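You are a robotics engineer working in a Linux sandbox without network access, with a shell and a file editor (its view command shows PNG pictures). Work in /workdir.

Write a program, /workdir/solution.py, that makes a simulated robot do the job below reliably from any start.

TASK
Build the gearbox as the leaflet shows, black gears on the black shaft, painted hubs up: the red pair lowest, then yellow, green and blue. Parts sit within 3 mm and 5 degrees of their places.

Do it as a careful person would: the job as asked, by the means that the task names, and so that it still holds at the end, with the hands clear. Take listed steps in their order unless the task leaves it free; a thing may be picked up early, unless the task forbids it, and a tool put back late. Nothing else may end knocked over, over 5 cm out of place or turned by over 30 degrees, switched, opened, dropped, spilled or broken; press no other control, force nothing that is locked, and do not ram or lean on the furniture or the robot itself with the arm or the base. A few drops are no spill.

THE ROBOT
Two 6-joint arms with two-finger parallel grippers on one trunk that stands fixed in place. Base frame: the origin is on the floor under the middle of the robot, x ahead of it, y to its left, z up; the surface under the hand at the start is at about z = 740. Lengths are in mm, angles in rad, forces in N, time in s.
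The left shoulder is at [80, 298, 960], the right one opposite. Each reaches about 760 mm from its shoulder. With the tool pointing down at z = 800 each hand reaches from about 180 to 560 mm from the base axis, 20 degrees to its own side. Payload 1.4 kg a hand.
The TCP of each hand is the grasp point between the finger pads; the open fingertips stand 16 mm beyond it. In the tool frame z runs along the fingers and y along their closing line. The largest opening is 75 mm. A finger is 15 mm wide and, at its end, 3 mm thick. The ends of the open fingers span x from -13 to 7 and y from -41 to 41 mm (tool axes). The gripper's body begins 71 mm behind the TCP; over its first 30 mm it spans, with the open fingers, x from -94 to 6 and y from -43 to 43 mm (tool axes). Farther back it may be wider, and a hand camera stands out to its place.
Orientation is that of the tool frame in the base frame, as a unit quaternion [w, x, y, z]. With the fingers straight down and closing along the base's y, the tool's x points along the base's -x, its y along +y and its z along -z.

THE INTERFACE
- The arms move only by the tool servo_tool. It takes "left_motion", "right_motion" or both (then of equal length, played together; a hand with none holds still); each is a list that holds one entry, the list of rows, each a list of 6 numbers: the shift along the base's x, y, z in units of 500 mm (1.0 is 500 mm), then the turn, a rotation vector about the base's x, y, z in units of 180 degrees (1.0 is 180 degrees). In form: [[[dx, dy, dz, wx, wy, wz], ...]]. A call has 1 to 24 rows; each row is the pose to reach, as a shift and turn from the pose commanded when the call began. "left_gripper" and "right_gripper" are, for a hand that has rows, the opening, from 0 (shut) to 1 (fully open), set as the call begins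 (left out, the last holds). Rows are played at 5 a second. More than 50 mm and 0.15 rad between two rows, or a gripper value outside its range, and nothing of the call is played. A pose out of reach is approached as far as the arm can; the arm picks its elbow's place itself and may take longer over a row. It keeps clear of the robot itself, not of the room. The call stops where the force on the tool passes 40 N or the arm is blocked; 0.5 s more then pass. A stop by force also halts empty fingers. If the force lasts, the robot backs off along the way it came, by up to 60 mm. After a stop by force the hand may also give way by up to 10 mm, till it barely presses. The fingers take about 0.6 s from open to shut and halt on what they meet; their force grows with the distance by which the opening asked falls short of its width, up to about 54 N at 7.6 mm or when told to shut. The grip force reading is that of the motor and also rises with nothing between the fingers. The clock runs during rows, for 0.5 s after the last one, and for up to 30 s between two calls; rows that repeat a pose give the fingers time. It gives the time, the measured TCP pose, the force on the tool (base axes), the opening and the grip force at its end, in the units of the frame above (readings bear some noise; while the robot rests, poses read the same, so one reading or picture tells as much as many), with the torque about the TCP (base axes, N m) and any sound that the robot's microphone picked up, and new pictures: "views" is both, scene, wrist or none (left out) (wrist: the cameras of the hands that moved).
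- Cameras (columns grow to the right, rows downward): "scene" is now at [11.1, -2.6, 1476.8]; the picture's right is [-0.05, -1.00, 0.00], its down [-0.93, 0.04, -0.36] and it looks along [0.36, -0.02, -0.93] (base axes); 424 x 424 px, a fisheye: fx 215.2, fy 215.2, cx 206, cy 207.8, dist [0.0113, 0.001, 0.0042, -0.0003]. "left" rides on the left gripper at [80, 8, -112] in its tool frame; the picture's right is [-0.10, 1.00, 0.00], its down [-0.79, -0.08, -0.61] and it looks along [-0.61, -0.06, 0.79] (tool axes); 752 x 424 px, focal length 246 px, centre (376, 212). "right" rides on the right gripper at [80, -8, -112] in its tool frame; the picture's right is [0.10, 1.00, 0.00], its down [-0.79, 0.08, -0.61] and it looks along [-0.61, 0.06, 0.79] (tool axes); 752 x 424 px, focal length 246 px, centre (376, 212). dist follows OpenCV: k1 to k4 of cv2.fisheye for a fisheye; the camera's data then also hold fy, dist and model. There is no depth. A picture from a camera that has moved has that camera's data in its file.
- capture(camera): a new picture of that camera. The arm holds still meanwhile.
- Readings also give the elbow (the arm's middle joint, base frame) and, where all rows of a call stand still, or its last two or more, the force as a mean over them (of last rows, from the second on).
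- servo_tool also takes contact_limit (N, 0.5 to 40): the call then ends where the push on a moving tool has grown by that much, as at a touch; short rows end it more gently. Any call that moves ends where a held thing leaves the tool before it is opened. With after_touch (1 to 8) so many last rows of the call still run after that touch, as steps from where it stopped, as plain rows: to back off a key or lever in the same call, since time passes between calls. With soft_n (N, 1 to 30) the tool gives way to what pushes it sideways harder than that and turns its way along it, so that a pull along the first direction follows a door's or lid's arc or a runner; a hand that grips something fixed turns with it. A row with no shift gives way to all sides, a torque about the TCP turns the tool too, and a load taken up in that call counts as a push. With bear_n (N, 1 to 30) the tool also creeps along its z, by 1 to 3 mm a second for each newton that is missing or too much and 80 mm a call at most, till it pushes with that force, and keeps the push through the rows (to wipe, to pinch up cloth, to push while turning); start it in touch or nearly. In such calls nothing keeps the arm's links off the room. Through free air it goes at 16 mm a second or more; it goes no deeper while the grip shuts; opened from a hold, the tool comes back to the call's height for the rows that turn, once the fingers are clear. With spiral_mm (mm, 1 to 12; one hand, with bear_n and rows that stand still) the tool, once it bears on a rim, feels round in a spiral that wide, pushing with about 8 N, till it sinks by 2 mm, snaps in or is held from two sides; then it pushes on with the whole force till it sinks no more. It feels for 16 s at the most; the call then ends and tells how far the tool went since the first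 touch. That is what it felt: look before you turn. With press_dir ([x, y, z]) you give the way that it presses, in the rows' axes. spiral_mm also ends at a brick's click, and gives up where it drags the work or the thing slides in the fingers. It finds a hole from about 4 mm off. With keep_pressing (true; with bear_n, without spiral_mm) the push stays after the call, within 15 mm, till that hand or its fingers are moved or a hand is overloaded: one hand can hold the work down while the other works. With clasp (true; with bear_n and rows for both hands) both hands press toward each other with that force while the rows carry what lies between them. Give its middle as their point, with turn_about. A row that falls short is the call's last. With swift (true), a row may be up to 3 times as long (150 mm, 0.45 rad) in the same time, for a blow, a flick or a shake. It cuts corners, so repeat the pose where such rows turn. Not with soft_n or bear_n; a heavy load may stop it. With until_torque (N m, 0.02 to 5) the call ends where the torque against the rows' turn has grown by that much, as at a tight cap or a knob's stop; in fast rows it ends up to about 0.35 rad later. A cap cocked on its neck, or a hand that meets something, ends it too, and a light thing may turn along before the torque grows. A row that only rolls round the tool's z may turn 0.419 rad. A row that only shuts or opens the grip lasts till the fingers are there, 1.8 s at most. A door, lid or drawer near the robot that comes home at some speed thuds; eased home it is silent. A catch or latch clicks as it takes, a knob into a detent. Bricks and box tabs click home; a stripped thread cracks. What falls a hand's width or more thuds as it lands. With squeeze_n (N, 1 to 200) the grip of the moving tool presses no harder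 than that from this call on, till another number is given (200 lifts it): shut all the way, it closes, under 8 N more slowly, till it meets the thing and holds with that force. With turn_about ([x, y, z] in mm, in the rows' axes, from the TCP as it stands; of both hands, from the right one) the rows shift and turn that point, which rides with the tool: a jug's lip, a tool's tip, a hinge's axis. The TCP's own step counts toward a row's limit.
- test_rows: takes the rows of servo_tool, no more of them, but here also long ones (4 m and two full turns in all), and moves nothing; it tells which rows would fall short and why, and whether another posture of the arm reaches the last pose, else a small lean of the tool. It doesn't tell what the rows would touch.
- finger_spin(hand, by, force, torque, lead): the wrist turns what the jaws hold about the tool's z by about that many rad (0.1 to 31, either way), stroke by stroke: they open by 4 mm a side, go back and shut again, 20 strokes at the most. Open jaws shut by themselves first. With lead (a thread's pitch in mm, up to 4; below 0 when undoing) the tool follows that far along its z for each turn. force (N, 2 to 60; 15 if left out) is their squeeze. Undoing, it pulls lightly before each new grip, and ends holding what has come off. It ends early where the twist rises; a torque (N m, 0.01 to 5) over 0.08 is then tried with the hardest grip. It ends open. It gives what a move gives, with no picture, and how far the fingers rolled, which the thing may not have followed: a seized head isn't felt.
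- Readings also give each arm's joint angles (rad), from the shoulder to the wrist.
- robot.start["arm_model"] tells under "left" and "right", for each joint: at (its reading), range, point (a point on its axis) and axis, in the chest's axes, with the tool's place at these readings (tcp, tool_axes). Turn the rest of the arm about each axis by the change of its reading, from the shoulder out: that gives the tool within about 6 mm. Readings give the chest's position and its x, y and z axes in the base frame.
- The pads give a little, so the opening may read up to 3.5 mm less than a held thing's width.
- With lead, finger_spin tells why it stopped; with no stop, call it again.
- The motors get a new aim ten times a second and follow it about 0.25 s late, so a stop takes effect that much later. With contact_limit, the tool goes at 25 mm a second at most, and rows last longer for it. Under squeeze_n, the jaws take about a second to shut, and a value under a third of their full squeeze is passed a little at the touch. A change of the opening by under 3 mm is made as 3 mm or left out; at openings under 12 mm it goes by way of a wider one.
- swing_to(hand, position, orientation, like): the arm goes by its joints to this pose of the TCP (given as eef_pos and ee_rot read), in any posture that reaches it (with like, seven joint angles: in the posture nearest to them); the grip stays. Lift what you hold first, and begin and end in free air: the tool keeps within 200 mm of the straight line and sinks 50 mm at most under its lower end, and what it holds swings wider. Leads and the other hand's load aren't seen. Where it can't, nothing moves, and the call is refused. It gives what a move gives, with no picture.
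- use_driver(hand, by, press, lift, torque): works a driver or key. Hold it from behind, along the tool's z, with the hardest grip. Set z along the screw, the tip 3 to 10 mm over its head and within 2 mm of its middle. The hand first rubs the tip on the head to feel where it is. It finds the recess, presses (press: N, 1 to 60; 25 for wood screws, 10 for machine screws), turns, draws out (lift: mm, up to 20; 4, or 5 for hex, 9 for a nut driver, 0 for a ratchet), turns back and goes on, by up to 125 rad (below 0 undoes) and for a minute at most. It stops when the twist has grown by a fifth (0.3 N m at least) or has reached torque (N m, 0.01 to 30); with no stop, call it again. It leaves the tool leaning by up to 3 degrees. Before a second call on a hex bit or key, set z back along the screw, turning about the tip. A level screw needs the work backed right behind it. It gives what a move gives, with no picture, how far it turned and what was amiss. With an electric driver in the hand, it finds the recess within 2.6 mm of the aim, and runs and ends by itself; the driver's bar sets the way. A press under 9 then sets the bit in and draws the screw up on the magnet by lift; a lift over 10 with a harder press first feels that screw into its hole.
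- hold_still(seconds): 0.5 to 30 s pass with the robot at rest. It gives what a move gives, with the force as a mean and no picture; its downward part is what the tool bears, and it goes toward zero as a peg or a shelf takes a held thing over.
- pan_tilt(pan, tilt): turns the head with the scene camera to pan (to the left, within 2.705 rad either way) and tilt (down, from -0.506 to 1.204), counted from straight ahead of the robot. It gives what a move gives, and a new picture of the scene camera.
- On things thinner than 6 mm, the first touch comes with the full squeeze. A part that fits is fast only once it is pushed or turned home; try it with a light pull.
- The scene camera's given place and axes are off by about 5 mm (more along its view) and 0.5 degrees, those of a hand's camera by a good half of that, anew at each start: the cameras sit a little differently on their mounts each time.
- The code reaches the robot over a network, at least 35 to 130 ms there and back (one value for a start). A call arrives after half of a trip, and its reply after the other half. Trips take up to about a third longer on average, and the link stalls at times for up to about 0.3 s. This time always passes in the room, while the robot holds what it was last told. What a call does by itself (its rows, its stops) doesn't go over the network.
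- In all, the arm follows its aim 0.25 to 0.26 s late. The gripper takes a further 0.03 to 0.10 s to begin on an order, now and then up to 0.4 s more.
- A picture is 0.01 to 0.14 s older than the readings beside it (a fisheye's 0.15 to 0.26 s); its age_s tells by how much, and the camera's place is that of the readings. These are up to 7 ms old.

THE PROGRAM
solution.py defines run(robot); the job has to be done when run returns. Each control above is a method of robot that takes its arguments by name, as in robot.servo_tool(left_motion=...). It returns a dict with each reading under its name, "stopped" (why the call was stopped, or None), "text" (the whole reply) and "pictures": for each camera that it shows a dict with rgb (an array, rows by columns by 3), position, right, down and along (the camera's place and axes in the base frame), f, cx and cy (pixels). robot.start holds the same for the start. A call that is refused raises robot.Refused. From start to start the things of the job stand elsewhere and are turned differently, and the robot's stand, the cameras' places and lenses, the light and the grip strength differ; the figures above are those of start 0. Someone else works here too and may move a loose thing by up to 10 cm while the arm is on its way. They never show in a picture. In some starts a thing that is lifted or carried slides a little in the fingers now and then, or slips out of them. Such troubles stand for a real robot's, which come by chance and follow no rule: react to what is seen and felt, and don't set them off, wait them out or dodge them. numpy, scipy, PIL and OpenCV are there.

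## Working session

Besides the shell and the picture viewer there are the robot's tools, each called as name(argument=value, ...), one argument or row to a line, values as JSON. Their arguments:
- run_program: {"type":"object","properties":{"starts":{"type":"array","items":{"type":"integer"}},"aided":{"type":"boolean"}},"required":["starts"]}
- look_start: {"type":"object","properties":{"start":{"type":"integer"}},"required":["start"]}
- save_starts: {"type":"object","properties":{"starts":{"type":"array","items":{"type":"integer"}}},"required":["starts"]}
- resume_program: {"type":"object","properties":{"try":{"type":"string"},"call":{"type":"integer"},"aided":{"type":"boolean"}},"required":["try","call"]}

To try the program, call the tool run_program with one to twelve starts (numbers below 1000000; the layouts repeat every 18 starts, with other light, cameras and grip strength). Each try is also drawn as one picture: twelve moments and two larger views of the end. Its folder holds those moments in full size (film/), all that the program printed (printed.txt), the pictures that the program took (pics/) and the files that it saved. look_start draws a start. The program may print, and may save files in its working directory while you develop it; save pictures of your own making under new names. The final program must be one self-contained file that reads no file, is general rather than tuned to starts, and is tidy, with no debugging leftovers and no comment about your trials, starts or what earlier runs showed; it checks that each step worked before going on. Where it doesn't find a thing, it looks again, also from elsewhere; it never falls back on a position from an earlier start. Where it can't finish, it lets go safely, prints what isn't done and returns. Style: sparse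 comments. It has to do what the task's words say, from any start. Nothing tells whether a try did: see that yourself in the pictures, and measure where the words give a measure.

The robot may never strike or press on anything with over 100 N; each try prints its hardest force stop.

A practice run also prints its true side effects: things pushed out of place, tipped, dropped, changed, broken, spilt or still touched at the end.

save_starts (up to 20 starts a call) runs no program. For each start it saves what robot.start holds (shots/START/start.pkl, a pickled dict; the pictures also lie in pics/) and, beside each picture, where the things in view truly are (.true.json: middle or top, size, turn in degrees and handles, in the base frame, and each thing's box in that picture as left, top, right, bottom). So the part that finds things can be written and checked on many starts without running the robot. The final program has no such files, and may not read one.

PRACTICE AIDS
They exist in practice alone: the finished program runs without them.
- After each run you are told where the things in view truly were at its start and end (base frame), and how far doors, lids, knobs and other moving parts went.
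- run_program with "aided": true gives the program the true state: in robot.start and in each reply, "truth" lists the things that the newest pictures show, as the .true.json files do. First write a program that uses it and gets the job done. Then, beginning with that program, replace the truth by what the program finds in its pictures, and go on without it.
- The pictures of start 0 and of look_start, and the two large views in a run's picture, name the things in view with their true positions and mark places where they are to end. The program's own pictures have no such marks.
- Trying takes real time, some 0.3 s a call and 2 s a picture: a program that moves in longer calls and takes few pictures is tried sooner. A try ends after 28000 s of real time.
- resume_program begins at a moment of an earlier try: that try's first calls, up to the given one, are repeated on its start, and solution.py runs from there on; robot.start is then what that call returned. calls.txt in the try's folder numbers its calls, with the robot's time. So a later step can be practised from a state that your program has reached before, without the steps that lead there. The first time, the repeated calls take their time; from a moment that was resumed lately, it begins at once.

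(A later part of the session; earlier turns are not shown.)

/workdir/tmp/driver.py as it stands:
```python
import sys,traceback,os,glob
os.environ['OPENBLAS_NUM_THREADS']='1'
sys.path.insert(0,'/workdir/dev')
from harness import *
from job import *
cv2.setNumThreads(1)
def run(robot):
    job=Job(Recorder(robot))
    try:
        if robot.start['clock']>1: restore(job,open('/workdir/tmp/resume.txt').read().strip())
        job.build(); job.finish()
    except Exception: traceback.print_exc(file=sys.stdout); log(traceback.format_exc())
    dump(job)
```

```bash
cd /workdir; for r in runs/026_*; do echo $r; grep 'ends\|LAID\|RESULT\|FAILED\|placed' $r/dbg.txt | cut -c1-110; done
```

```text
runs/026_start0
[30] LAID [0.73 0.68 0. ]
[34] ends 0.71 0.67 0.63 0.56 [0.73 0.68 0.02]
[34] RESULT 1.00
[47] LAID [-0.04 1. 0. ]
[53] ends 0.79 0.73 0.71 0.63 [-0.03 1. -0.01]
[53] RESULT 1.00
[55] FAILED the shift drum has moved
[59] ends 0.70 0.59 0.75 0.67 [ 0.79 -0.62 0. ]
[72] LAID [-0.79 -0.62 0. ]
[77] ends 0.65 0.53 0.70 0.63 [0.79 0.61 0.01]
[77] RESULT 1.00
[95] LAID [0.36 0.93 0. ]
[100] ends 0.78 0.73 0.69 0.62 [ 0.37 0.93 -0. ]
[100] RESULT 1.00
[113] LAID [0.61 0.79 0. ]
[118] ends 0.67 0.57 0.77 0.63 [-0.62 -0.79 0. ]
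[118] RESULT 1.00
[131] LAID [ 0. -0. -1.]
[135] ends 0.73 0.72 0.64 0.67 [ 0. -0. -1.]
[135] RESULT 1.00
[156] ends 0.73 0.66 0.64 0.56 [ 0.01 -1. 0.01]
[178] placed 0.70 1.34 1
runs/026_start19
[30] LAID [-0.47 -0.88 0. ]
[34] ends 0.79 0.74 0.74 0.63 [-0.48 -0.88 0.01]
[34] RESULT 1.00
[47] LAID [-0.99 -0.11 0. ]
[52] ends 0.83 0.70 0.70 0.63 [-0.99 -0.12 -0.01]
[52] RESULT 1.00
[65] LAID [-0.94 -0.34 0. ]
[69] ends 0.78 0.72 0.68 0.61 [-0.94 -0.34 -0.01]
[69] RESULT 1.00
[82] LAID [0.05 1. 0. ]
[86] ends 0.77 0.75 0.67 0.62 [ 0.05 1. -0.01]
[86] RESULT 1.00
[105] LAID [-0.03 1. 0. ]
[109] ends 0.83 0.73 0.71 0.62 [-0.02 1. -0.01]
[109] RESULT 1.00
[124] LAID [-1. -0.02 0. ]
[129] ends 0.68 0.61 0.80 0.69 [1. 0.03 0.01]
[129] RESULT 1.00
[150] LAID [0. 1. 0.]
[154] ends 0.84 0.75 0.72 0.64 [-0.02 1. -0.01]
[154] RESULT 1.00
[172] ends 0.70 0.61 0.79 0.71 [ 0.01 1. -0.02]
[194] placed 0.56 0.19 1
runs/026_start21
[30] LAID [-0.54 -0.84 0. ]
[35] ends 0.72 0.68 0.67 0.55 [-0.56 -0.83 0.01]
[35] RESULT 1.00
[51] LAID [0.2 0.98 0. ]
[55] ends 0.80 0.70 0.70 0.59 [ 0.2 0.98 -0. ]
[55] RESULT 1.00
[74] LAID [-0.98 -0.2 0. ]
[79] ends 0.79 0.65 0.69 0.58 [-0.98 -0.2 -0.01]
[79] RESULT 1.00
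[93] LAID [0.71 0.7 0. ]
[98] ends 0.70 0.58 0.76 0.69 [-0.72 -0.69 0.02]
[98] RESULT 1.00
[113] LAID [ 0.65 -0.76 0. ]
[119] ends 0.69 0.62 0.63 0.51 [ 0.64 -0.76 0.02]
[119] RESULT 1.00
[135] LAID [-0.67 0.74 0. ]
[140] ends 0.71 0.62 0.63 0.49 [-0.68 0.73 -0.01]
[140] RESULT 1.00
[153] LAID [ 0. -0. -1.]
[159] ends 0.78 0.78 0.58 0.72 [ 0. 0. -1.]
[159] RESULT 1.00
[179] ends 0.81 0.70 0.71 0.60 [ 0. 1. -0.01]
[201] placed 0.52 0.06 1
[201] truth placed [0.2 0. 0.2] [0]
runs/026_start26
[30] LAID [-0.38 0.92 0. ]
[34] ends 0.57 0.52 0.47 0.43 [-0.39 0.92 -0.01]
[34] RESULT 1.00
[51] LAID [0.99 0.16 0. ]
[55] ends 0.69 0.48 0.58 0.46 [0.99 0.16 0.01]
[55] RESULT 1.00
[68] LAID [0.87 0.49 0. ]
[72] ends 0.66 0.53 0.55 0.48 [0.87 0.49 0.01]
[72] RESULT 1.00
[86] LAID [-0.55 -0.83 0. ]
[90] ends 0.57 0.49 0.63 0.58 [ 0.55 0.83 -0.01]
[90] RESULT 1.00
[105] LAID [0.7 0.71 0. ]
[110] ends 0.61 0.54 0.52 0.49 [0.7 0.72 0.01]
[110] RESULT 1.00
[127] LAID [-0.81 0.59 0. ]
[132] ends 0.59 0.46 0.46 0.38 [-0.81 0.59 -0. ]
[132] RESULT 1.00
[145] LAID [-0. 0. -1.]
[150] ends 0.72 0.58 0.55 0.55 [ 0. 0. -1.]
[150] RESULT 1.00
[167] ends 0.59 0.56 0.50 0.49 [-0. 1. 0.]
[192] placed 0.46 -0.09 1
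[192] truth placed [0.2 0. 0.2] [0]
[197] placed 0.55 0.03 1
[197] truth placed [0.2 0. 0.2] [0]
```

```bash
cd /workdir; python3 tmp/build.py; cp solution.py tmp/final_v1.py
```

```text
unused local __init__ free
unused local __init__ free
unused local explain free
unused local explain free
1754 lines; longest 150
```

run_program(
  starts=[54,55,56,57,58,59,60,61,62,63],
)

```text
start 54: the program ran to its end; ended at 854 s after 382 calls; force stops 0; side effects: none; picture: runs/027_start54/film.png
truly, at the start (base frame, mm): ball bearing middle [348.0, 295.0, 759.0], turned 147.0 degrees; main shaft middle [624.0, 210.0, 804.0], turned -90.0 degrees; thrust washer middle [624.0, 285.0, 763.0], turned -90.0 degrees; dowel pin middle [506.0, 290.0, 765.0], turned 117.0 degrees; ball bearing middle [348.0, -16.0, 759.0], turned -30.0 degrees; output shaft middle [624.0, -90.0, 801.0], turned -90.0 degrees; thrust washer middle [624.0, -165.0, 763.0], turned -90.0 degrees; dowel pin middle [656.0, -164.0, 765.0], turned -122.0 degrees; smallest black gear middle [457.0, 327.0, 760.0], turned -16.0 degrees; largest silver gear middle [457.0, -227.0, 760.0], turned 23.0 degrees; small black gear middle [589.0, 381.0, 760.0], turned 66.0 degrees; large silver gear middle [570.0, -304.0, 760.0], turned 147.0 degrees; large black gear middle [353.0, 234.0, 760.0], turned -56.0 degrees; small silver gear middle [554.0, -109.0, 760.0], turned -110.0 degrees; largest black gear middle [377.0, 127.0, 760.0], turned -127.0 degrees; smallest silver gear middle [400.0, -94.0, 760.0], turned -107.0 degrees
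truly, at the end (base frame, mm): main shaft middle [519.0, 81.0, 818.0], turned -110.0 degrees; dowel pin middle [519.0, 134.0, 846.0], turned 95.0 degrees; output shaft middle [520.0, 39.0, 815.0], turned -80.0 degrees; dowel pin middle [519.0, -14.0, 846.0], turned -105.0 degrees; largest silver gear middle [519.0, 39.0, 795.0], turned 28.0 degrees; small black gear middle [519.0, 81.0, 808.0], turned -6.0 degrees; large silver gear middle [520.0, 39.0, 808.0], turned -141.0 degrees; large black gear middle [519.0, 81.0, 821.0], turned -104.0 degrees; small silver gear middle [520.0, 40.0, 821.0], turned -72.0 degrees; largest black gear middle [519.0, 81.0, 834.0], turned -153.0 degrees; smallest silver gear middle [520.0, 40.0, 834.0], turned -107.0 degrees; shift drum middle [569.0, 60.0, 814.0], turned -36.0 degrees; end plate middle [541.0, 60.0, 851.0], turned -90.0 degrees
The gearbox is built.

start 55: the program ran to its end; ended at 1052 s after 480 calls; force stops 0; side effects: none; picture: runs/027_start55/film.png
truly, at the start (base frame, mm): ball bearing middle [384.0, -34.0, 759.0], turned -76.0 degrees; main shaft middle [624.0, 60.0, 804.0], turned -90.0 degrees; dowel pin middle [484.0, 145.0, 765.0], turned -2.0 degrees; ball bearing middle [375.0, -168.0, 759.0], turned 155.0 degrees; output shaft middle [624.0, -240.0, 801.0], turned -90.0 degrees; thrust washer middle [624.0, -315.0, 763.0], turned -90.0 degrees; dowel pin middle [325.0, -338.0, 751.0], turned -61.0 degrees; smallest black gear middle [431.0, 342.0, 752.0], turned 178.0 degrees; largest silver gear middle [506.0, -414.0, 760.0], turned 102.0 degrees; small black gear middle [448.0, 50.0, 760.0], turned 76.0 degrees; large silver gear middle [345.0, -395.0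, 760.0], turned 36.0 degrees; large black gear middle [586.0, 281.0, 760.0], turned -38.0 degrees; small silver gear middle [681.0, -432.0, 756.0], turned -70.0 degrees; largest black gear middle [354.0, 47.0, 760.0], turned -36.0 degrees; smallest silver gear middle [327.0, -243.0, 755.0], turned 15.0 degrees; shift drum middle [585.0, -503.0, 799.0], turned 4.0 degrees
truly, at the end (base frame, mm): ball bearing middle [519.0, -69.0, 783.0], turned 160.0 degrees; main shaft middle [519.0, -69.0, 818.0], turned -109.0 degrees; thrust washer middle [519.0, -70.0, 842.0], turned -119.0 degrees; output shaft middle [519.0, -111.0, 815.0], turned -80.0 degrees; thrust washer middle [519.0, -111.0, 842.0], turned -70.0 degrees; dowel pin middle [519.0, -164.0, 846.0], turned -35.0 degrees; smallest black gear middle [520.0, -69.0, 795.0], turned 33.0 degrees; largest silver gear middle [519.0, -111.0, 795.0], turned -172.0 degrees; small black gear middle [520.0, -69.0, 808.0], turned 100.0 degrees; large silver gear middle [519.0, -111.0, 808.0], turned 124.0 degrees; large black gear middle [520.0, -69.0, 821.0], turned -83.0 degrees; small silver gear middle [519.0, -111.0, 821.0], turned -56.0 degrees; largest black gear middle [519.0, -69.0, 834.0], turned -43.0 degrees; smallest silver gear middle [519.0, -111.0, 834.0], turned 62.0 degrees; shift drum middle [569.0, -90.0, 814.0], turned 33.0 degrees; end plate middle [540.0, -90.0, 851.0], turned -90.0 degrees
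The gearbox is built.

start 56: the program ran to its end; ended at 887 s after 380 calls; force stops 0; side effects: none; picture: runs/027_start56/film.png
truly, at the start (base frame, mm): ball bearing middle [411.0, 108.0, 759.0], turned 87.0 degrees; main shaft middle [624.0, 160.0, 804.0], turned -90.0 degrees; thrust washer middle [624.0, 235.0, 763.0], turned -90.0 degrees; dowel pin middle [422.0, 68.0, 765.0], turned 73.0 degrees; ball bearing middle [372.0, -113.0, 759.0], turned -179.0 degrees; dowel pin middle [577.0, -262.0, 765.0], turned 51.0 degrees; smallest black gear middle [350.0, 216.0, 760.0], turned 173.0 degrees; largest silver gear middle [357.0, -312.0, 760.0], turned 165.0 degrees; small black gear middle [424.0, 175.0, 760.0], turned -111.0 degrees; large silver gear middle [658.0, -303.0, 760.0], turned 166.0 degrees; large black gear middle [638.0, 344.0, 760.0], turned 171.0 degrees; small silver gear middle [537.0, -378.0, 760.0], turned -99.0 degrees; largest black gear middle [450.0, 443.0, 755.0], turned -118.0 degrees; smallest silver gear middle [390.0, -34.0, 760.0], turned -20.0 degrees; shift drum middle [494.0, -318.0, 799.0], turned -166.0 degrees; end plate middle [459.0, 361.0, 770.0], turned 0.0 degrees
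truly, at the end (base frame, mm): main shaft middle [519.0, 31.0, 818.0], turned -110.0 degrees; dowel pin middle [519.0, 84.0, 847.0], turned 85.0 degrees; output shaft middle [519.0, -11.0, 815.0], turned -72.0 degrees; dowel pin middle [519.0, -64.0, 846.0], turned 74.0 degrees; largest silver gear middle [518.0, -11.0, 795.0], turned -118.0 degrees; large silver gear middle [518.0, -11.0, 808.0], turned -105.0 degrees; large black gear middle [519.0, 31.0, 821.0], turned 120.0 degrees; small silver gear middle [518.0, -11.0, 821.0], turned -10.0 degrees; largest black gear middle [519.0, 31.0, 834.0], turned 134.0 degrees; smallest silver gear middle [518.0, -11.0, 834.0], turned -6.0 degrees; shift drum middle [569.0, 10.0, 815.0], turned -116.0 degrees; end plate middle [540.0, 9.0, 851.0], turned -90.0 degrees
The gearbox is built.

start 57: the program ran to its end; ended at 978 s after 412 calls; force stops 0; side effects: none; picture: runs/027_start57/film.png
truly, at the start (base frame, mm): ball bearing middle [515.0, 299.0, 759.0], turned -179.0 degrees; main shaft middle [624.0, 210.0, 804.0], turned -90.0 degrees; thrust washer middle [624.0, 285.0, 763.0], turned -90.0 degrees; dowel pin middle [529.0, 250.0, 765.0], turned -44.0 degrees; ball bearing middle [505.0, -291.0, 759.0], turned 168.0 degrees; output shaft middle [624.0, -90.0, 801.0], turned -90.0 degrees; smallest black gear middle [306.0, 303.0, 746.0], turned 93.0 degrees; largest silver gear middle [391.0, -40.0, 760.0], turned 51.0 degrees; small black gear middle [582.0, 229.0, 760.0], turned 73.0 degrees; large silver gear middle [517.0, -144.0, 760.0], turned 173.0 degrees; large black gear middle [347.0, 125.0, 760.0], turned -72.0 degrees; small silver gear middle [326.0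, -148.0, 755.0], turned 171.0 degrees; largest black gear middle [406.0, 140.0, 760.0], turned 91.0 degrees; smallest silver gear middle [628.0, -229.0, 760.0], turned 2.0 degrees; shift drum middle [391.0, -228.0, 799.0], turned -23.0 degrees; end plate middle [459.0, 411.0, 770.0], turned 0.0 degrees
truly, at the end (base frame, mm): main shaft middle [519.0, 81.0, 818.0], turned -110.0 degrees; dowel pin middle [519.0, 134.0, 846.0], turned -59.0 degrees; output shaft middle [519.0, 39.0, 815.0], turned -70.0 degrees; dowel pin middle [519.0, -14.0, 846.0], turned 33.0 degrees; largest silver gear middle [519.0, 38.0, 795.0], turned 79.0 degrees; small black gear middle [519.0, 81.0, 808.0], turned 21.0 degrees; large silver gear middle [519.0, 39.0, 808.0], turned -121.0 degrees; large black gear middle [519.0, 81.0, 821.0], turned -90.0 degrees; small silver gear middle [519.0, 39.0, 821.0], turned -178.0 degrees; largest black gear middle [520.0, 81.0, 834.0], turned 80.0 degrees; smallest silver gear middle [519.0, 38.0, 834.0], turned 18.0 degrees; shift drum middle [569.0, 60.0, 814.0], turned 2.0 degrees; end plate middle [541.0, 60.0, 851.0], turned -90.0 degrees
The gearbox is built.

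start 58: the program ran to its end; ended at 961 s after 435 calls; force stops 0; side effects: none; picture: runs/027_start58/film.png
truly, at the start (base frame, mm): ball bearing middle [520.0, 231.0, 759.0], turned -176.0 degrees; main shaft middle [674.0, 160.0, 804.0], turned -90.0 degrees; thrust washer middle [674.0, 235.0, 763.0], turned -90.0 degrees; dowel pin middle [407.0, 211.0, 765.0], turned -169.0 degrees; ball bearing middle [382.0, -4.0, 755.0], turned -179.0 degrees; thrust washer middle [674.0, -215.0, 763.0], turned -90.0 degrees; dowel pin middle [454.0, 19.0, 765.0], turned 35.0 degrees; smallest black gear middle [437.0, 278.0, 760.0], turned 83.0 degrees; largest silver gear middle [524.0, -339.0, 760.0], turned -43.0 degrees; small black gear middle [709.0, 372.0, 760.0], turned 76.0 degrees; large silver gear middle [384.0, -242.0, 759.0], turned -26.0 degrees; large black gear middle [544.0, 167.0, 760.0], turned 47.0 degrees; small silver gear middle [624.0, -296.0, 760.0], turned 59.0 degrees; largest black gear middle [410.0, 96.0, 760.0], turned -117.0 degrees; smallest silver gear middle [734.0, -351.0, 754.0], turned 105.0 degrees; shift drum middle [460.0, -188.0, 799.0], turned 44.0 degrees
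truly, at the end (base frame, mm): main shaft middle [569.0, 31.0, 818.0], turned -110.0 degrees; dowel pin middle [569.0, 84.0, 846.0], turned -179.0 degrees; output shaft middle [569.0, -11.0, 815.0], turned -79.0 degrees; dowel pin middle [569.0, -64.0, 846.0], turned 28.0 degrees; largest silver gear middle [569.0, -11.0, 795.0], turned 25.0 degrees; large silver gear middle [569.0, -11.0, 808.0], turned 47.0 degrees; large black gear middle [569.0, 31.0, 821.0], turned 9.0 degrees; small silver gear middle [569.0, -11.0, 821.0], turned 111.0 degrees; largest black gear middle [569.0, 31.0, 834.0], turned -119.0 degrees; smallest silver gear middle [569.0, -11.0, 834.0], turned 156.0 degrees; shift drum middle [619.0, 10.0, 814.0], turned 70.0 degrees; end plate middle [590.0, 9.0, 851.0], turned -90.0 degrees
The gearbox is built.

start 59: the program ran to its end; ended at 983 s after 423 calls; force stops 0; side effects: none; picture: runs/027_start59/film.png
truly, at the start (base frame, mm): ball bearing middle [463.0, 134.0, 759.0], turned 35.0 degrees; main shaft middle [624.0, 110.0, 804.0], turned -90.0 degrees; dowel pin middle [390.0, 232.0, 765.0], turned -126.0 degrees; ball bearing middle [516.0, -388.0, 759.0], turned 55.0 degrees; output shaft middle [624.0, -190.0, 801.0], turned -90.0 degrees; thrust washer middle [624.0, -265.0, 763.0], turned -90.0 degrees; dowel pin middle [641.0, -55.0, 765.0], turned 174.0 degrees; largest silver gear middle [342.0, -196.0, 760.0], turned 18.0 degrees; small black gear middle [331.0, 22.0, 755.0], turned -35.0 degrees; large silver gear middle [370.0, -357.0, 760.0], turned -147.0 degrees; large black gear middle [534.0, 128.0, 760.0], turned -102.0 degrees; small silver gear middle [644.0, -422.0,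 760.0], turned -93.0 degrees; largest black gear middle [343.0, 100.0, 760.0], turned -42.0 degrees; smallest silver gear middle [334.0, -73.0, 758.0], turned 153.0 degrees; shift drum middle [526.0, -262.0, 799.0], turned -74.0 degrees; end plate middle [459.0, 311.0, 770.0], turned 0.0 degrees
truly, at the end (base frame, mm): ball bearing middle [519.0, -19.0, 783.0], turned -9.0 degrees; main shaft middle [519.0, -19.0, 818.0], turned -100.0 degrees; dowel pin middle [519.0, 34.0, 846.0], turned -144.0 degrees; output shaft middle [519.0, -61.0, 815.0], turned -71.0 degrees; dowel pin middle [519.0, -114.0, 846.0], turned 142.0 degrees; smallest black gear middle [519.0, -19.0, 795.0], turned 136.0 degrees; largest silver gear middle [519.0, -61.0, 795.0], turned 60.0 degrees; small black gear middle [519.0, -19.0, 808.0], turned -137.0 degrees; large silver gear middle [519.0, -61.0, 808.0], turned -68.0 degrees; large black gear middle [519.0, -19.0, 821.0], turned -132.0 degrees; small silver gear middle [519.0, -61.0, 821.0], turned -29.0 degrees; largest black gear middle [519.0, -19.0, 834.0], turned -49.0 degrees; smallest silver gear middle [519.0, -60.0, 834.0], turned 62.0 degrees; shift drum middle [569.0, -40.0, 814.0], turned -34.0 degrees; end plate middle [541.0, -40.0, 851.0], turned -90.0 degrees
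The gearbox is built.

start 60: the program ran to its end; ended at 1037 s after 449 calls; force stops 0; side effects: none; picture: runs/027_start60/film.png
truly, at the start (base frame, mm): ball bearing middle [540.0, 303.0, 759.0], turned -39.0 degrees; main shaft middle [624.0, 210.0, 804.0], turned -90.0 degrees; thrust washer middle [624.0, 285.0, 763.0], turned -90.0 degrees; dowel pin middle [420.0, 187.0, 765.0], turned -110.0 degrees; ball bearing middle [482.0, -284.0, 759.0], turned 64.0 degrees; output shaft middle [624.0, -90.0, 801.0], turned -90.0 degrees; thrust washer middle [624.0, -165.0, 763.0], turned -90.0 degrees; smallest black gear middle [589.0, 458.0, 760.0], turned -124.0 degrees; largest silver gear middle [412.0, -110.0, 760.0], turned -25.0 degrees; small black gear middle [343.0, 185.0, 760.0], turned -110.0 degrees; large silver gear middle [384.0, 19.0, 760.0], turned 68.0 degrees; large black gear middle [553.0, 216.0, 760.0], turned -5.0 degrees; small silver gear middle [594.0, -330.0, 760.0], turned -69.0 degrees; largest black gear middle [332.0, 261.0, 757.0], turned -115.0 degrees; smallest silver gear middle [330.0, -218.0, 756.0], turned -151.0 degrees; shift drum middle [489.0, -107.0, 799.0], turned -171.0 degrees
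truly, at the end (base frame, mm): main shaft middle [520.0, 81.0, 818.0], turned -100.0 degrees; dowel pin middle [519.0, 134.0, 846.0], turned -117.0 degrees; output shaft middle [520.0, 39.0, 815.0], turned -67.0 degrees; dowel pin middle [520.0, -14.0, 847.0], turned -155.0 degrees; largest silver gear middle [520.0, 39.0, 795.0], turned 9.0 degrees; small black gear middle [520.0, 81.0, 808.0], turned -137.0 degrees; large silver gear middle [520.0, 39.0, 808.0], turned 84.0 degrees; large black gear middle [520.0, 81.0, 821.0], turned -45.0 degrees; small silver gear middle [520.0, 40.0, 821.0], turned -19.0 degrees; largest black gear middle [520.0, 81.0, 834.0], turned -170.0 degrees; smallest silver gear middle [520.0, 40.0, 834.0], turned -131.0 degrees; shift drum middle [570.0, 60.0, 814.0], turned -141.0 degrees; end plate middle [541.0, 60.0, 851.0], turned -90.0 degrees
The gearbox is built.

start 61: the program ran to its end; ended at 820 s after 373 calls; force stops 0; side effects: none; picture: runs/027_start61/film.png
truly, at the start (base frame, mm): ball bearing middle [451.0, 159.0, 759.0], turned -22.0 degrees; main shaft middle [624.0, 110.0, 804.0], turned -90.0 degrees; dowel pin middle [360.0, 244.0, 765.0], turned 156.0 degrees; ball bearing middle [463.0, -261.0, 759.0], turned -93.0 degrees; output shaft middle [624.0, -190.0, 801.0], turned -90.0 degrees; dowel pin middle [425.0, -95.0, 765.0], turned -162.0 degrees; smallest black gear middle [585.0, 312.0, 760.0], turned -62.0 degrees; largest silver gear middle [447.0, -339.0, 760.0], turned -81.0 degrees; small black gear middle [576.0, 117.0, 760.0], turned 64.0 degrees; large silver gear middle [346.0, -280.0, 760.0], turned 69.0 degrees; large black gear middle [569.0, 221.0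, 760.0], turned 52.0 degrees; small silver gear middle [556.0, -389.0, 760.0], turned -113.0 degrees; largest black gear middle [386.0, 46.0, 760.0], turned 61.0 degrees; smallest silver gear middle [424.0, -185.0, 760.0], turned 119.0 degrees; shift drum middle [576.0, -197.0, 799.0], turned -151.0 degrees; end plate middle [459.0, 311.0, 770.0], turned 0.0 degrees
truly, at the end (base frame, mm): ball bearing middle [519.0, -19.0, 783.0], turned -44.0 degrees; main shaft middle [519.0, -19.0, 818.0], turned -111.0 degrees; dowel pin middle [519.0, 34.0, 846.0], turned 137.0 degrees; output shaft middle [519.0, -61.0, 815.0], turned -71.0 degrees; dowel pin middle [519.0, -114.0, 846.0], turned -172.0 degrees; smallest black gear middle [520.0, -19.0, 795.0], turned -116.0 degrees; largest silver gear middle [519.0, -61.0, 795.0], turned -9.0 degrees; small black gear middle [519.0, -19.0, 808.0], turned 25.0 degrees; large silver gear middle [519.0, -61.0, 808.0], turned 132.0 degrees; large black gear middle [519.0, -19.0, 821.0], turned 14.0 degrees; small silver gear middle [519.0, -61.0, 821.0], turned -45.0 degrees; largest black gear middle [519.0, -19.0, 834.0], turned 64.0 degrees; smallest silver gear middle [519.0, -60.0, 834.0], turned 149.0 degrees; shift drum middle [569.0, -40.0, 814.0], turned -115.0 degrees; end plate middle [541.0, -40.0, 851.0], turned -90.0 degrees
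The gearbox is built.

start 62: the program ran to its end; ended at 828 s after 368 calls; force stops 0; side effects: none; picture: runs/027_start62/film.png
truly, at the start (base frame, mm): ball bearing middle [340.0, 139.0, 759.0], turned -176.0 degrees; main shaft middle [624.0, 210.0, 804.0], turned -90.0 degrees; dowel pin middle [491.0, 344.0, 765.0], turned 63.0 degrees; ball bearing middle [410.0, -119.0, 759.0], turned 154.0 degrees; output shaft middle [624.0, -90.0, 801.0], turned -90.0 degrees; dowel pin middle [479.0, -94.0, 765.0], turned -132.0 degrees; smallest black gear middle [420.0, 164.0, 760.0], turned -55.0 degrees; largest silver gear middle [443.0, -267.0, 760.0], turned -28.0 degrees; small black gear middle [500.0, 213.0, 760.0], turned 93.0 degrees; large silver gear middle [543.0, -152.0, 760.0], turned 123.0 degrees; large black gear middle [652.0, 418.0, 760.0], turned 66.0 degrees; small silver gear middle [352.0, -197.0, 760.0], turned -92.0 degrees; largest black gear middle [476.0, 276.0, 760.0], turned 17.0 degrees; smallest silver gear middle [374.0, -15.0, 760.0], turned -19.0 degrees; shift drum middle [573.0, -294.0, 799.0], turned 147.0 degrees; end plate middle [459.0, 411.0, 770.0], turned 0.0 degrees
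truly, at the end (base frame, mm): main shaft middle [519.0, 81.0, 818.0], turned -110.0 degrees; dowel pin middle [519.0, 134.0, 846.0], turned 37.0 degrees; output shaft middle [519.0, 39.0, 815.0], turned -79.0 degrees; dowel pin middle [519.0, -14.0, 846.0], turned -125.0 degrees; largest silver gear middle [518.0, 39.0, 795.0], turned 42.0 degrees; small black gear middle [519.0, 81.0, 808.0], turned 47.0 degrees; large silver gear middle [518.0, 39.0, 808.0], turned 178.0 degrees; large black gear middle [519.0, 81.0, 821.0], turned 8.0 degrees; small silver gear middle [518.0, 39.0, 821.0], turned -104.0 degrees; largest black gear middle [519.0, 81.0, 834.0], turned -27.0 degrees; smallest silver gear middle [519.0, 39.0, 834.0], turned -32.0 degrees; shift drum middle [569.0, 60.0, 814.0], turned -172.0 degrees; end plate middle [540.0, 60.0, 851.0], turned -90.0 degrees
The gearbox is built.

start 63: the program ran to its end; ended at 953 s after 422 calls; force stops 0; side effects: none; picture: runs/027_start63/film.png
truly, at the start (base frame, mm): ball bearing middle [415.0, 136.0, 759.0], turned 14.0 degrees; main shaft middle [624.0, 110.0, 804.0], turned -90.0 degrees; dowel pin middle [475.0, 139.0, 765.0], turned -99.0 degrees; ball bearing middle [395.0, -376.0, 759.0], turned -1.0 degrees; output shaft middle [624.0, -190.0, 801.0], turned -90.0 degrees; thrust washer middle [624.0, -265.0, 763.0], turned -90.0 degrees; dowel pin middle [400.0, -72.0, 765.0], turned -159.0 degrees; smallest black gear middle [302.0, 192.0, 746.0], turned 88.0 degrees; largest silver gear middle [580.0, -434.0, 760.0], turned -148.0 degrees; small black gear middle [347.0, 28.0, 760.0], turned -15.0 degrees; large silver gear middle [402.0, -208.0, 760.0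], turned 168.0 degrees; large black gear middle [601.0, 293.0, 760.0], turned -18.0 degrees; small silver gear middle [564.0, -230.0, 760.0], turned -138.0 degrees; largest black gear middle [572.0, 217.0, 760.0], turned 20.0 degrees; smallest silver gear middle [659.0, -77.0, 760.0], turned -7.0 degrees; shift drum middle [490.0, -381.0, 799.0], turned 66.0 degrees
truly, at the end (base frame, mm): ball bearing middle [519.0, -19.0, 783.0], turned -129.0 degrees; main shaft middle [519.0, -19.0, 818.0], turned -110.0 degrees; dowel pin middle [519.0, 34.0, 846.0], turned -110.0 degrees; output shaft middle [519.0, -61.0, 815.0], turned -81.0 degrees; dowel pin middle [519.0, -114.0, 846.0], turned -167.0 degrees; smallest black gear middle [519.0, -19.0, 795.0], turned -87.0 degrees; largest silver gear middle [519.0, -61.0, 795.0], turned -74.0 degrees; small black gear middle [519.0, -19.0, 808.0], turned -31.0 degrees; large silver gear middle [519.0, -61.0, 808.0], turned -140.0 degrees; large black gear middle [519.0, -19.0, 821.0], turned -67.0 degrees; small silver gear middle [519.0, -61.0, 821.0], turned -93.0 degrees; largest black gear middle [519.0, -19.0, 834.0], turned -15.0 degrees; smallest silver gear middle [519.0, -61.0, 834.0], turned -3.0 degrees; shift drum middle [569.0, -40.0, 814.0], turned 124.0 degrees; end plate middle [541.0, -40.0, 851.0], turned -90.0 degrees
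The gearbox is built.
```

```bash
cd /workdir; ls runs/027_start54 runs/027_start54/film; head -5 runs/027_start55/calls.txt | cut -c1-200; for r in runs/027_*; do echo $r $(grep -c -i 'left the tool' $r/calls.txt) $(grep -c -i 'thud' $r/calls.txt) $(grep -c spiral $r/calls.txt); done; cat runs/027_start55/printed.txt
```

```text
runs/027_start54:
calls.txt
film
film.png
pics
printed.txt
solution.py

runs/027_start54/film:
00_0s.png
01_26s.png
02_94s.png
03_122s.png
04_155s.png
05_207s.png
06_292s.png
07_363s.png
08_450s.png
09_555s.png
10_763s.png
11_854s.png
1 2.2 s servo_tool
2 5.4 s servo_tool
3 6.5 s pan_tilt
4 10.7 s servo_tool
5 13.3 s servo_tool
runs/027_start54 0 0 0
runs/027_start55 0 0 0
runs/027_start56 0 0 0
runs/027_start57 0 0 0
runs/027_start58 0 0 0
runs/027_start59 0 0 0
runs/027_start60 0 0 0
runs/027_start61 0 0 0
runs/027_start62 0 0 0
runs/027_start63 0 0 0
The gearbox is built.
```

View /workdir/runs/027_start56/film.png

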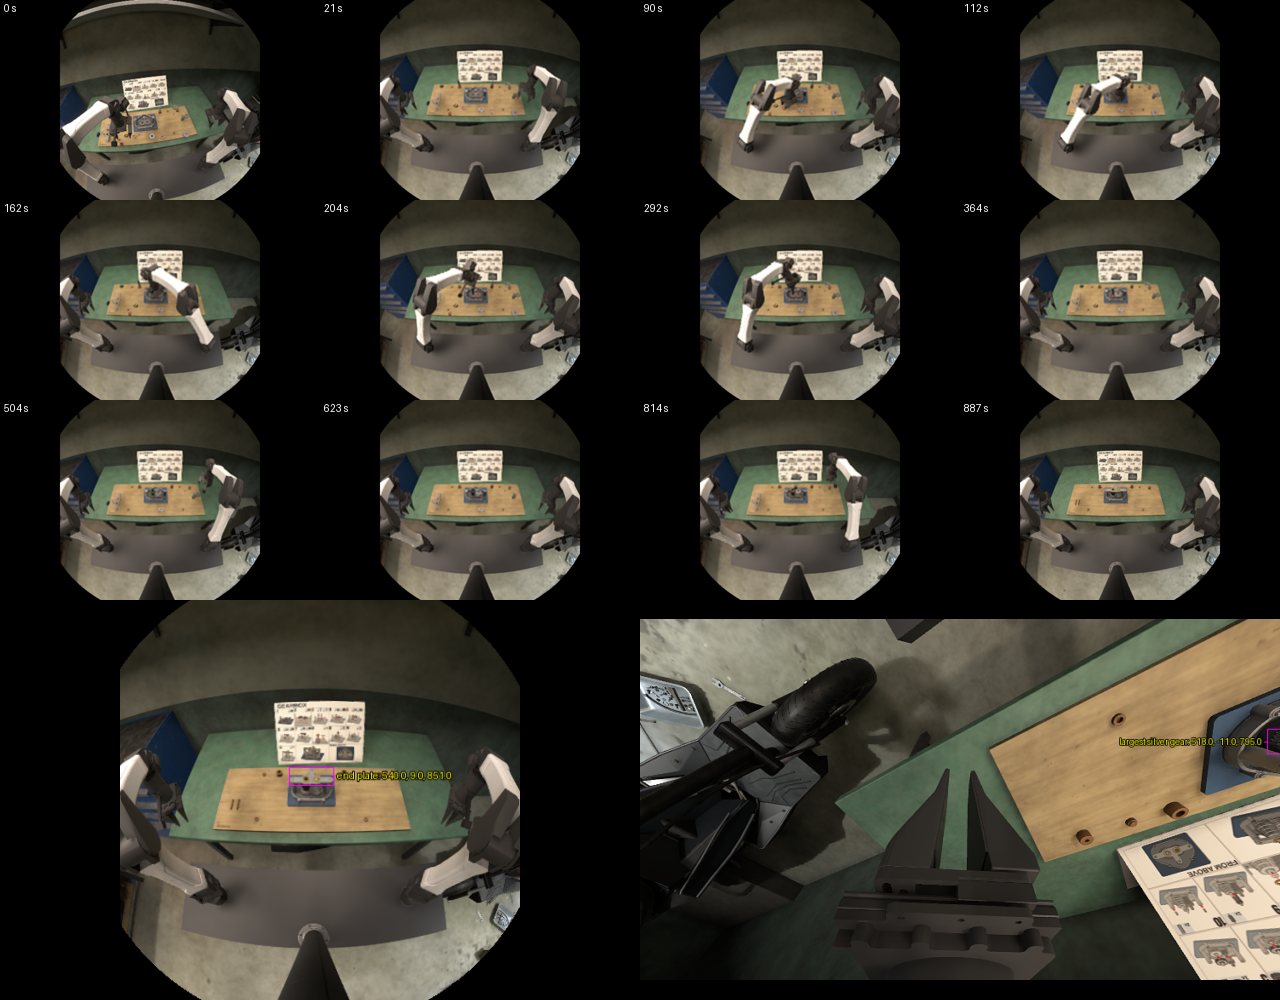

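```bash
cd /workdir; cat > tmp/ends.py <<'E'
import sys,glob,os,cv2,numpy as np
ims=[]
for r in sorted(glob.glob(f'/workdir/runs/{sys.argv[1]}_*')):
    F=sorted((f for f in glob.glob(r+'/pics/*.png') if 'scene' not in f),key=lambda f:int(os.path.basename(f).split('_')[0]))
    row=[]
    for f in (F[-2],F[-1]):
        im=cv2.imread(f)[::-1,::-1][124:424,226:526]; im=(255*(im/255)**.7).astype(np.uint8).copy()
        cv2.putText(im,r.split('start')[1],(4,16),0,.6,(0,255,255),2); row.append(im)
    ims.append(np.vstack(row))
while len(ims)%5: ims.append(ims[0]*0)
cv2.imwrite('/workdir/tmp/a.png',np.vstack([np.hstack(ims[i:i+5]) for i in range(0,len(ims),5)]))
E
python3 tmp/ends.py 027
```

```text
(no output)
```

View /workdir/tmp/a.png

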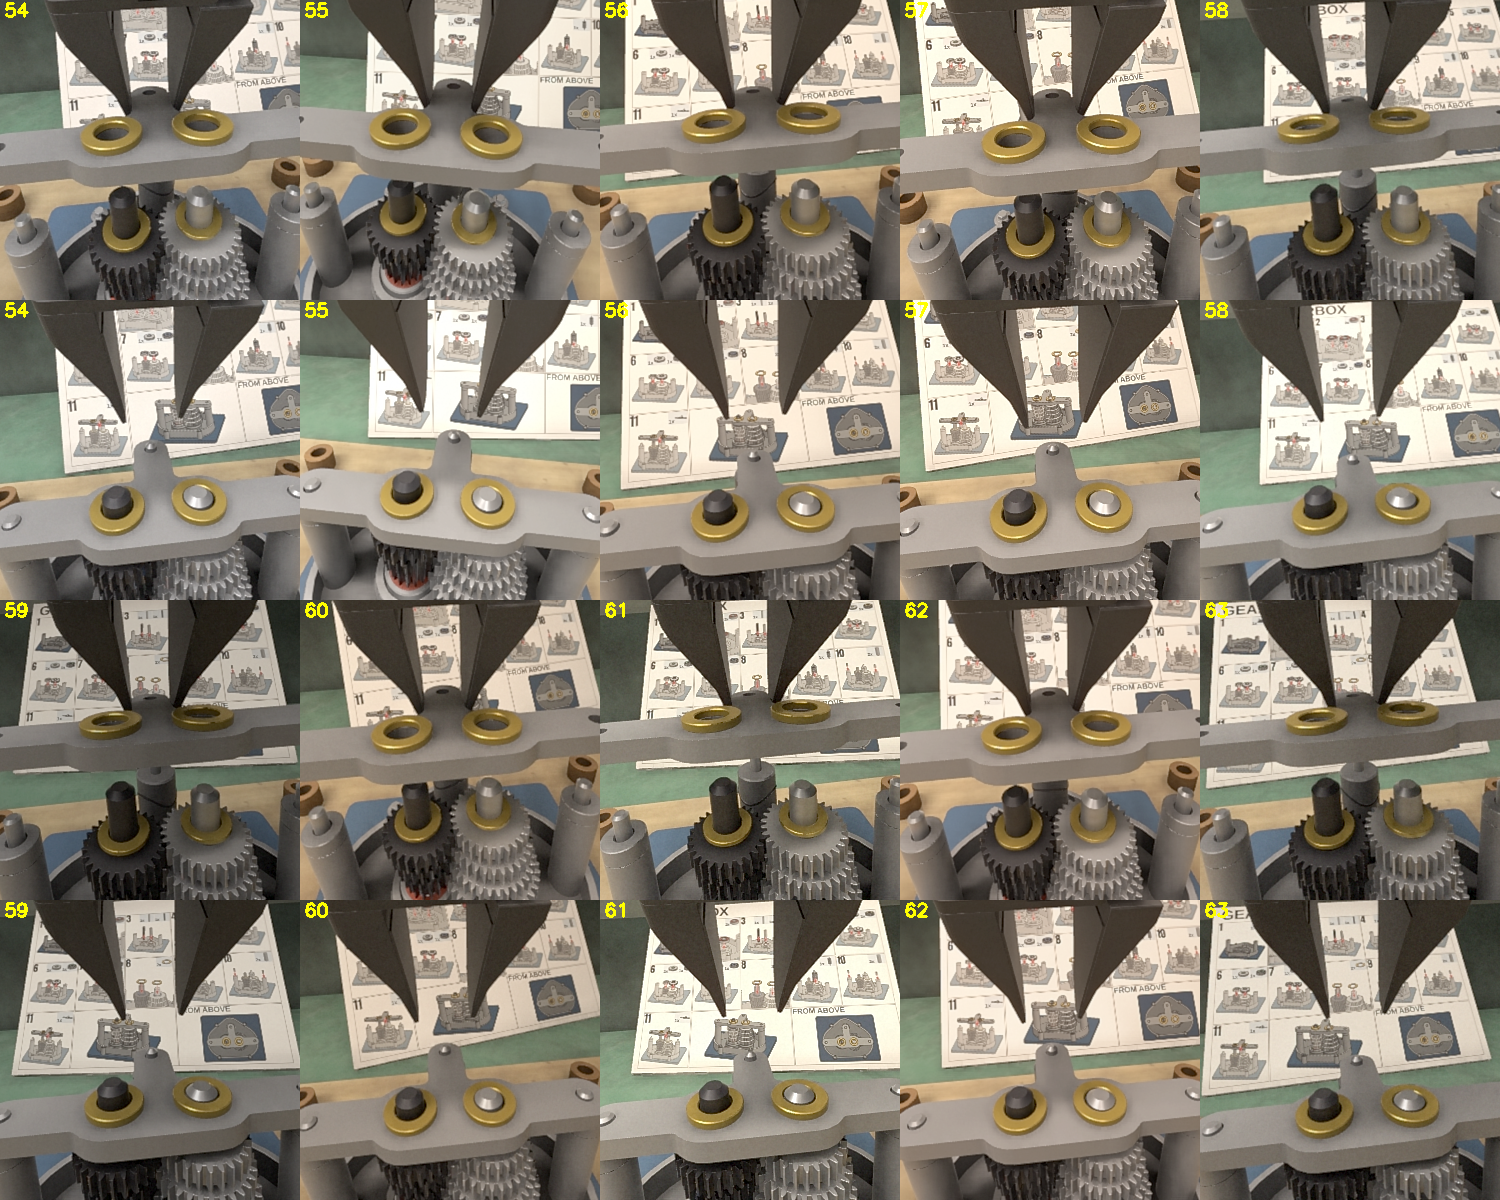

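```bash
cd /workdir; cp tmp/driver.py solution.py; cat tmp/fl.sh
```

```text
#!/bin/bash
for r in "$@"; do echo "== $r spirals $(grep -c spiral runs/$r/dbg.txt)"; grep "FAILED\|left the tool\|Trace" runs/$r/dbg.txt | sed 's/ gear with the//; s/\[ /[/g; s/ \]/]/g; s/the arm was stopped//' | cut -c1-90; done
```

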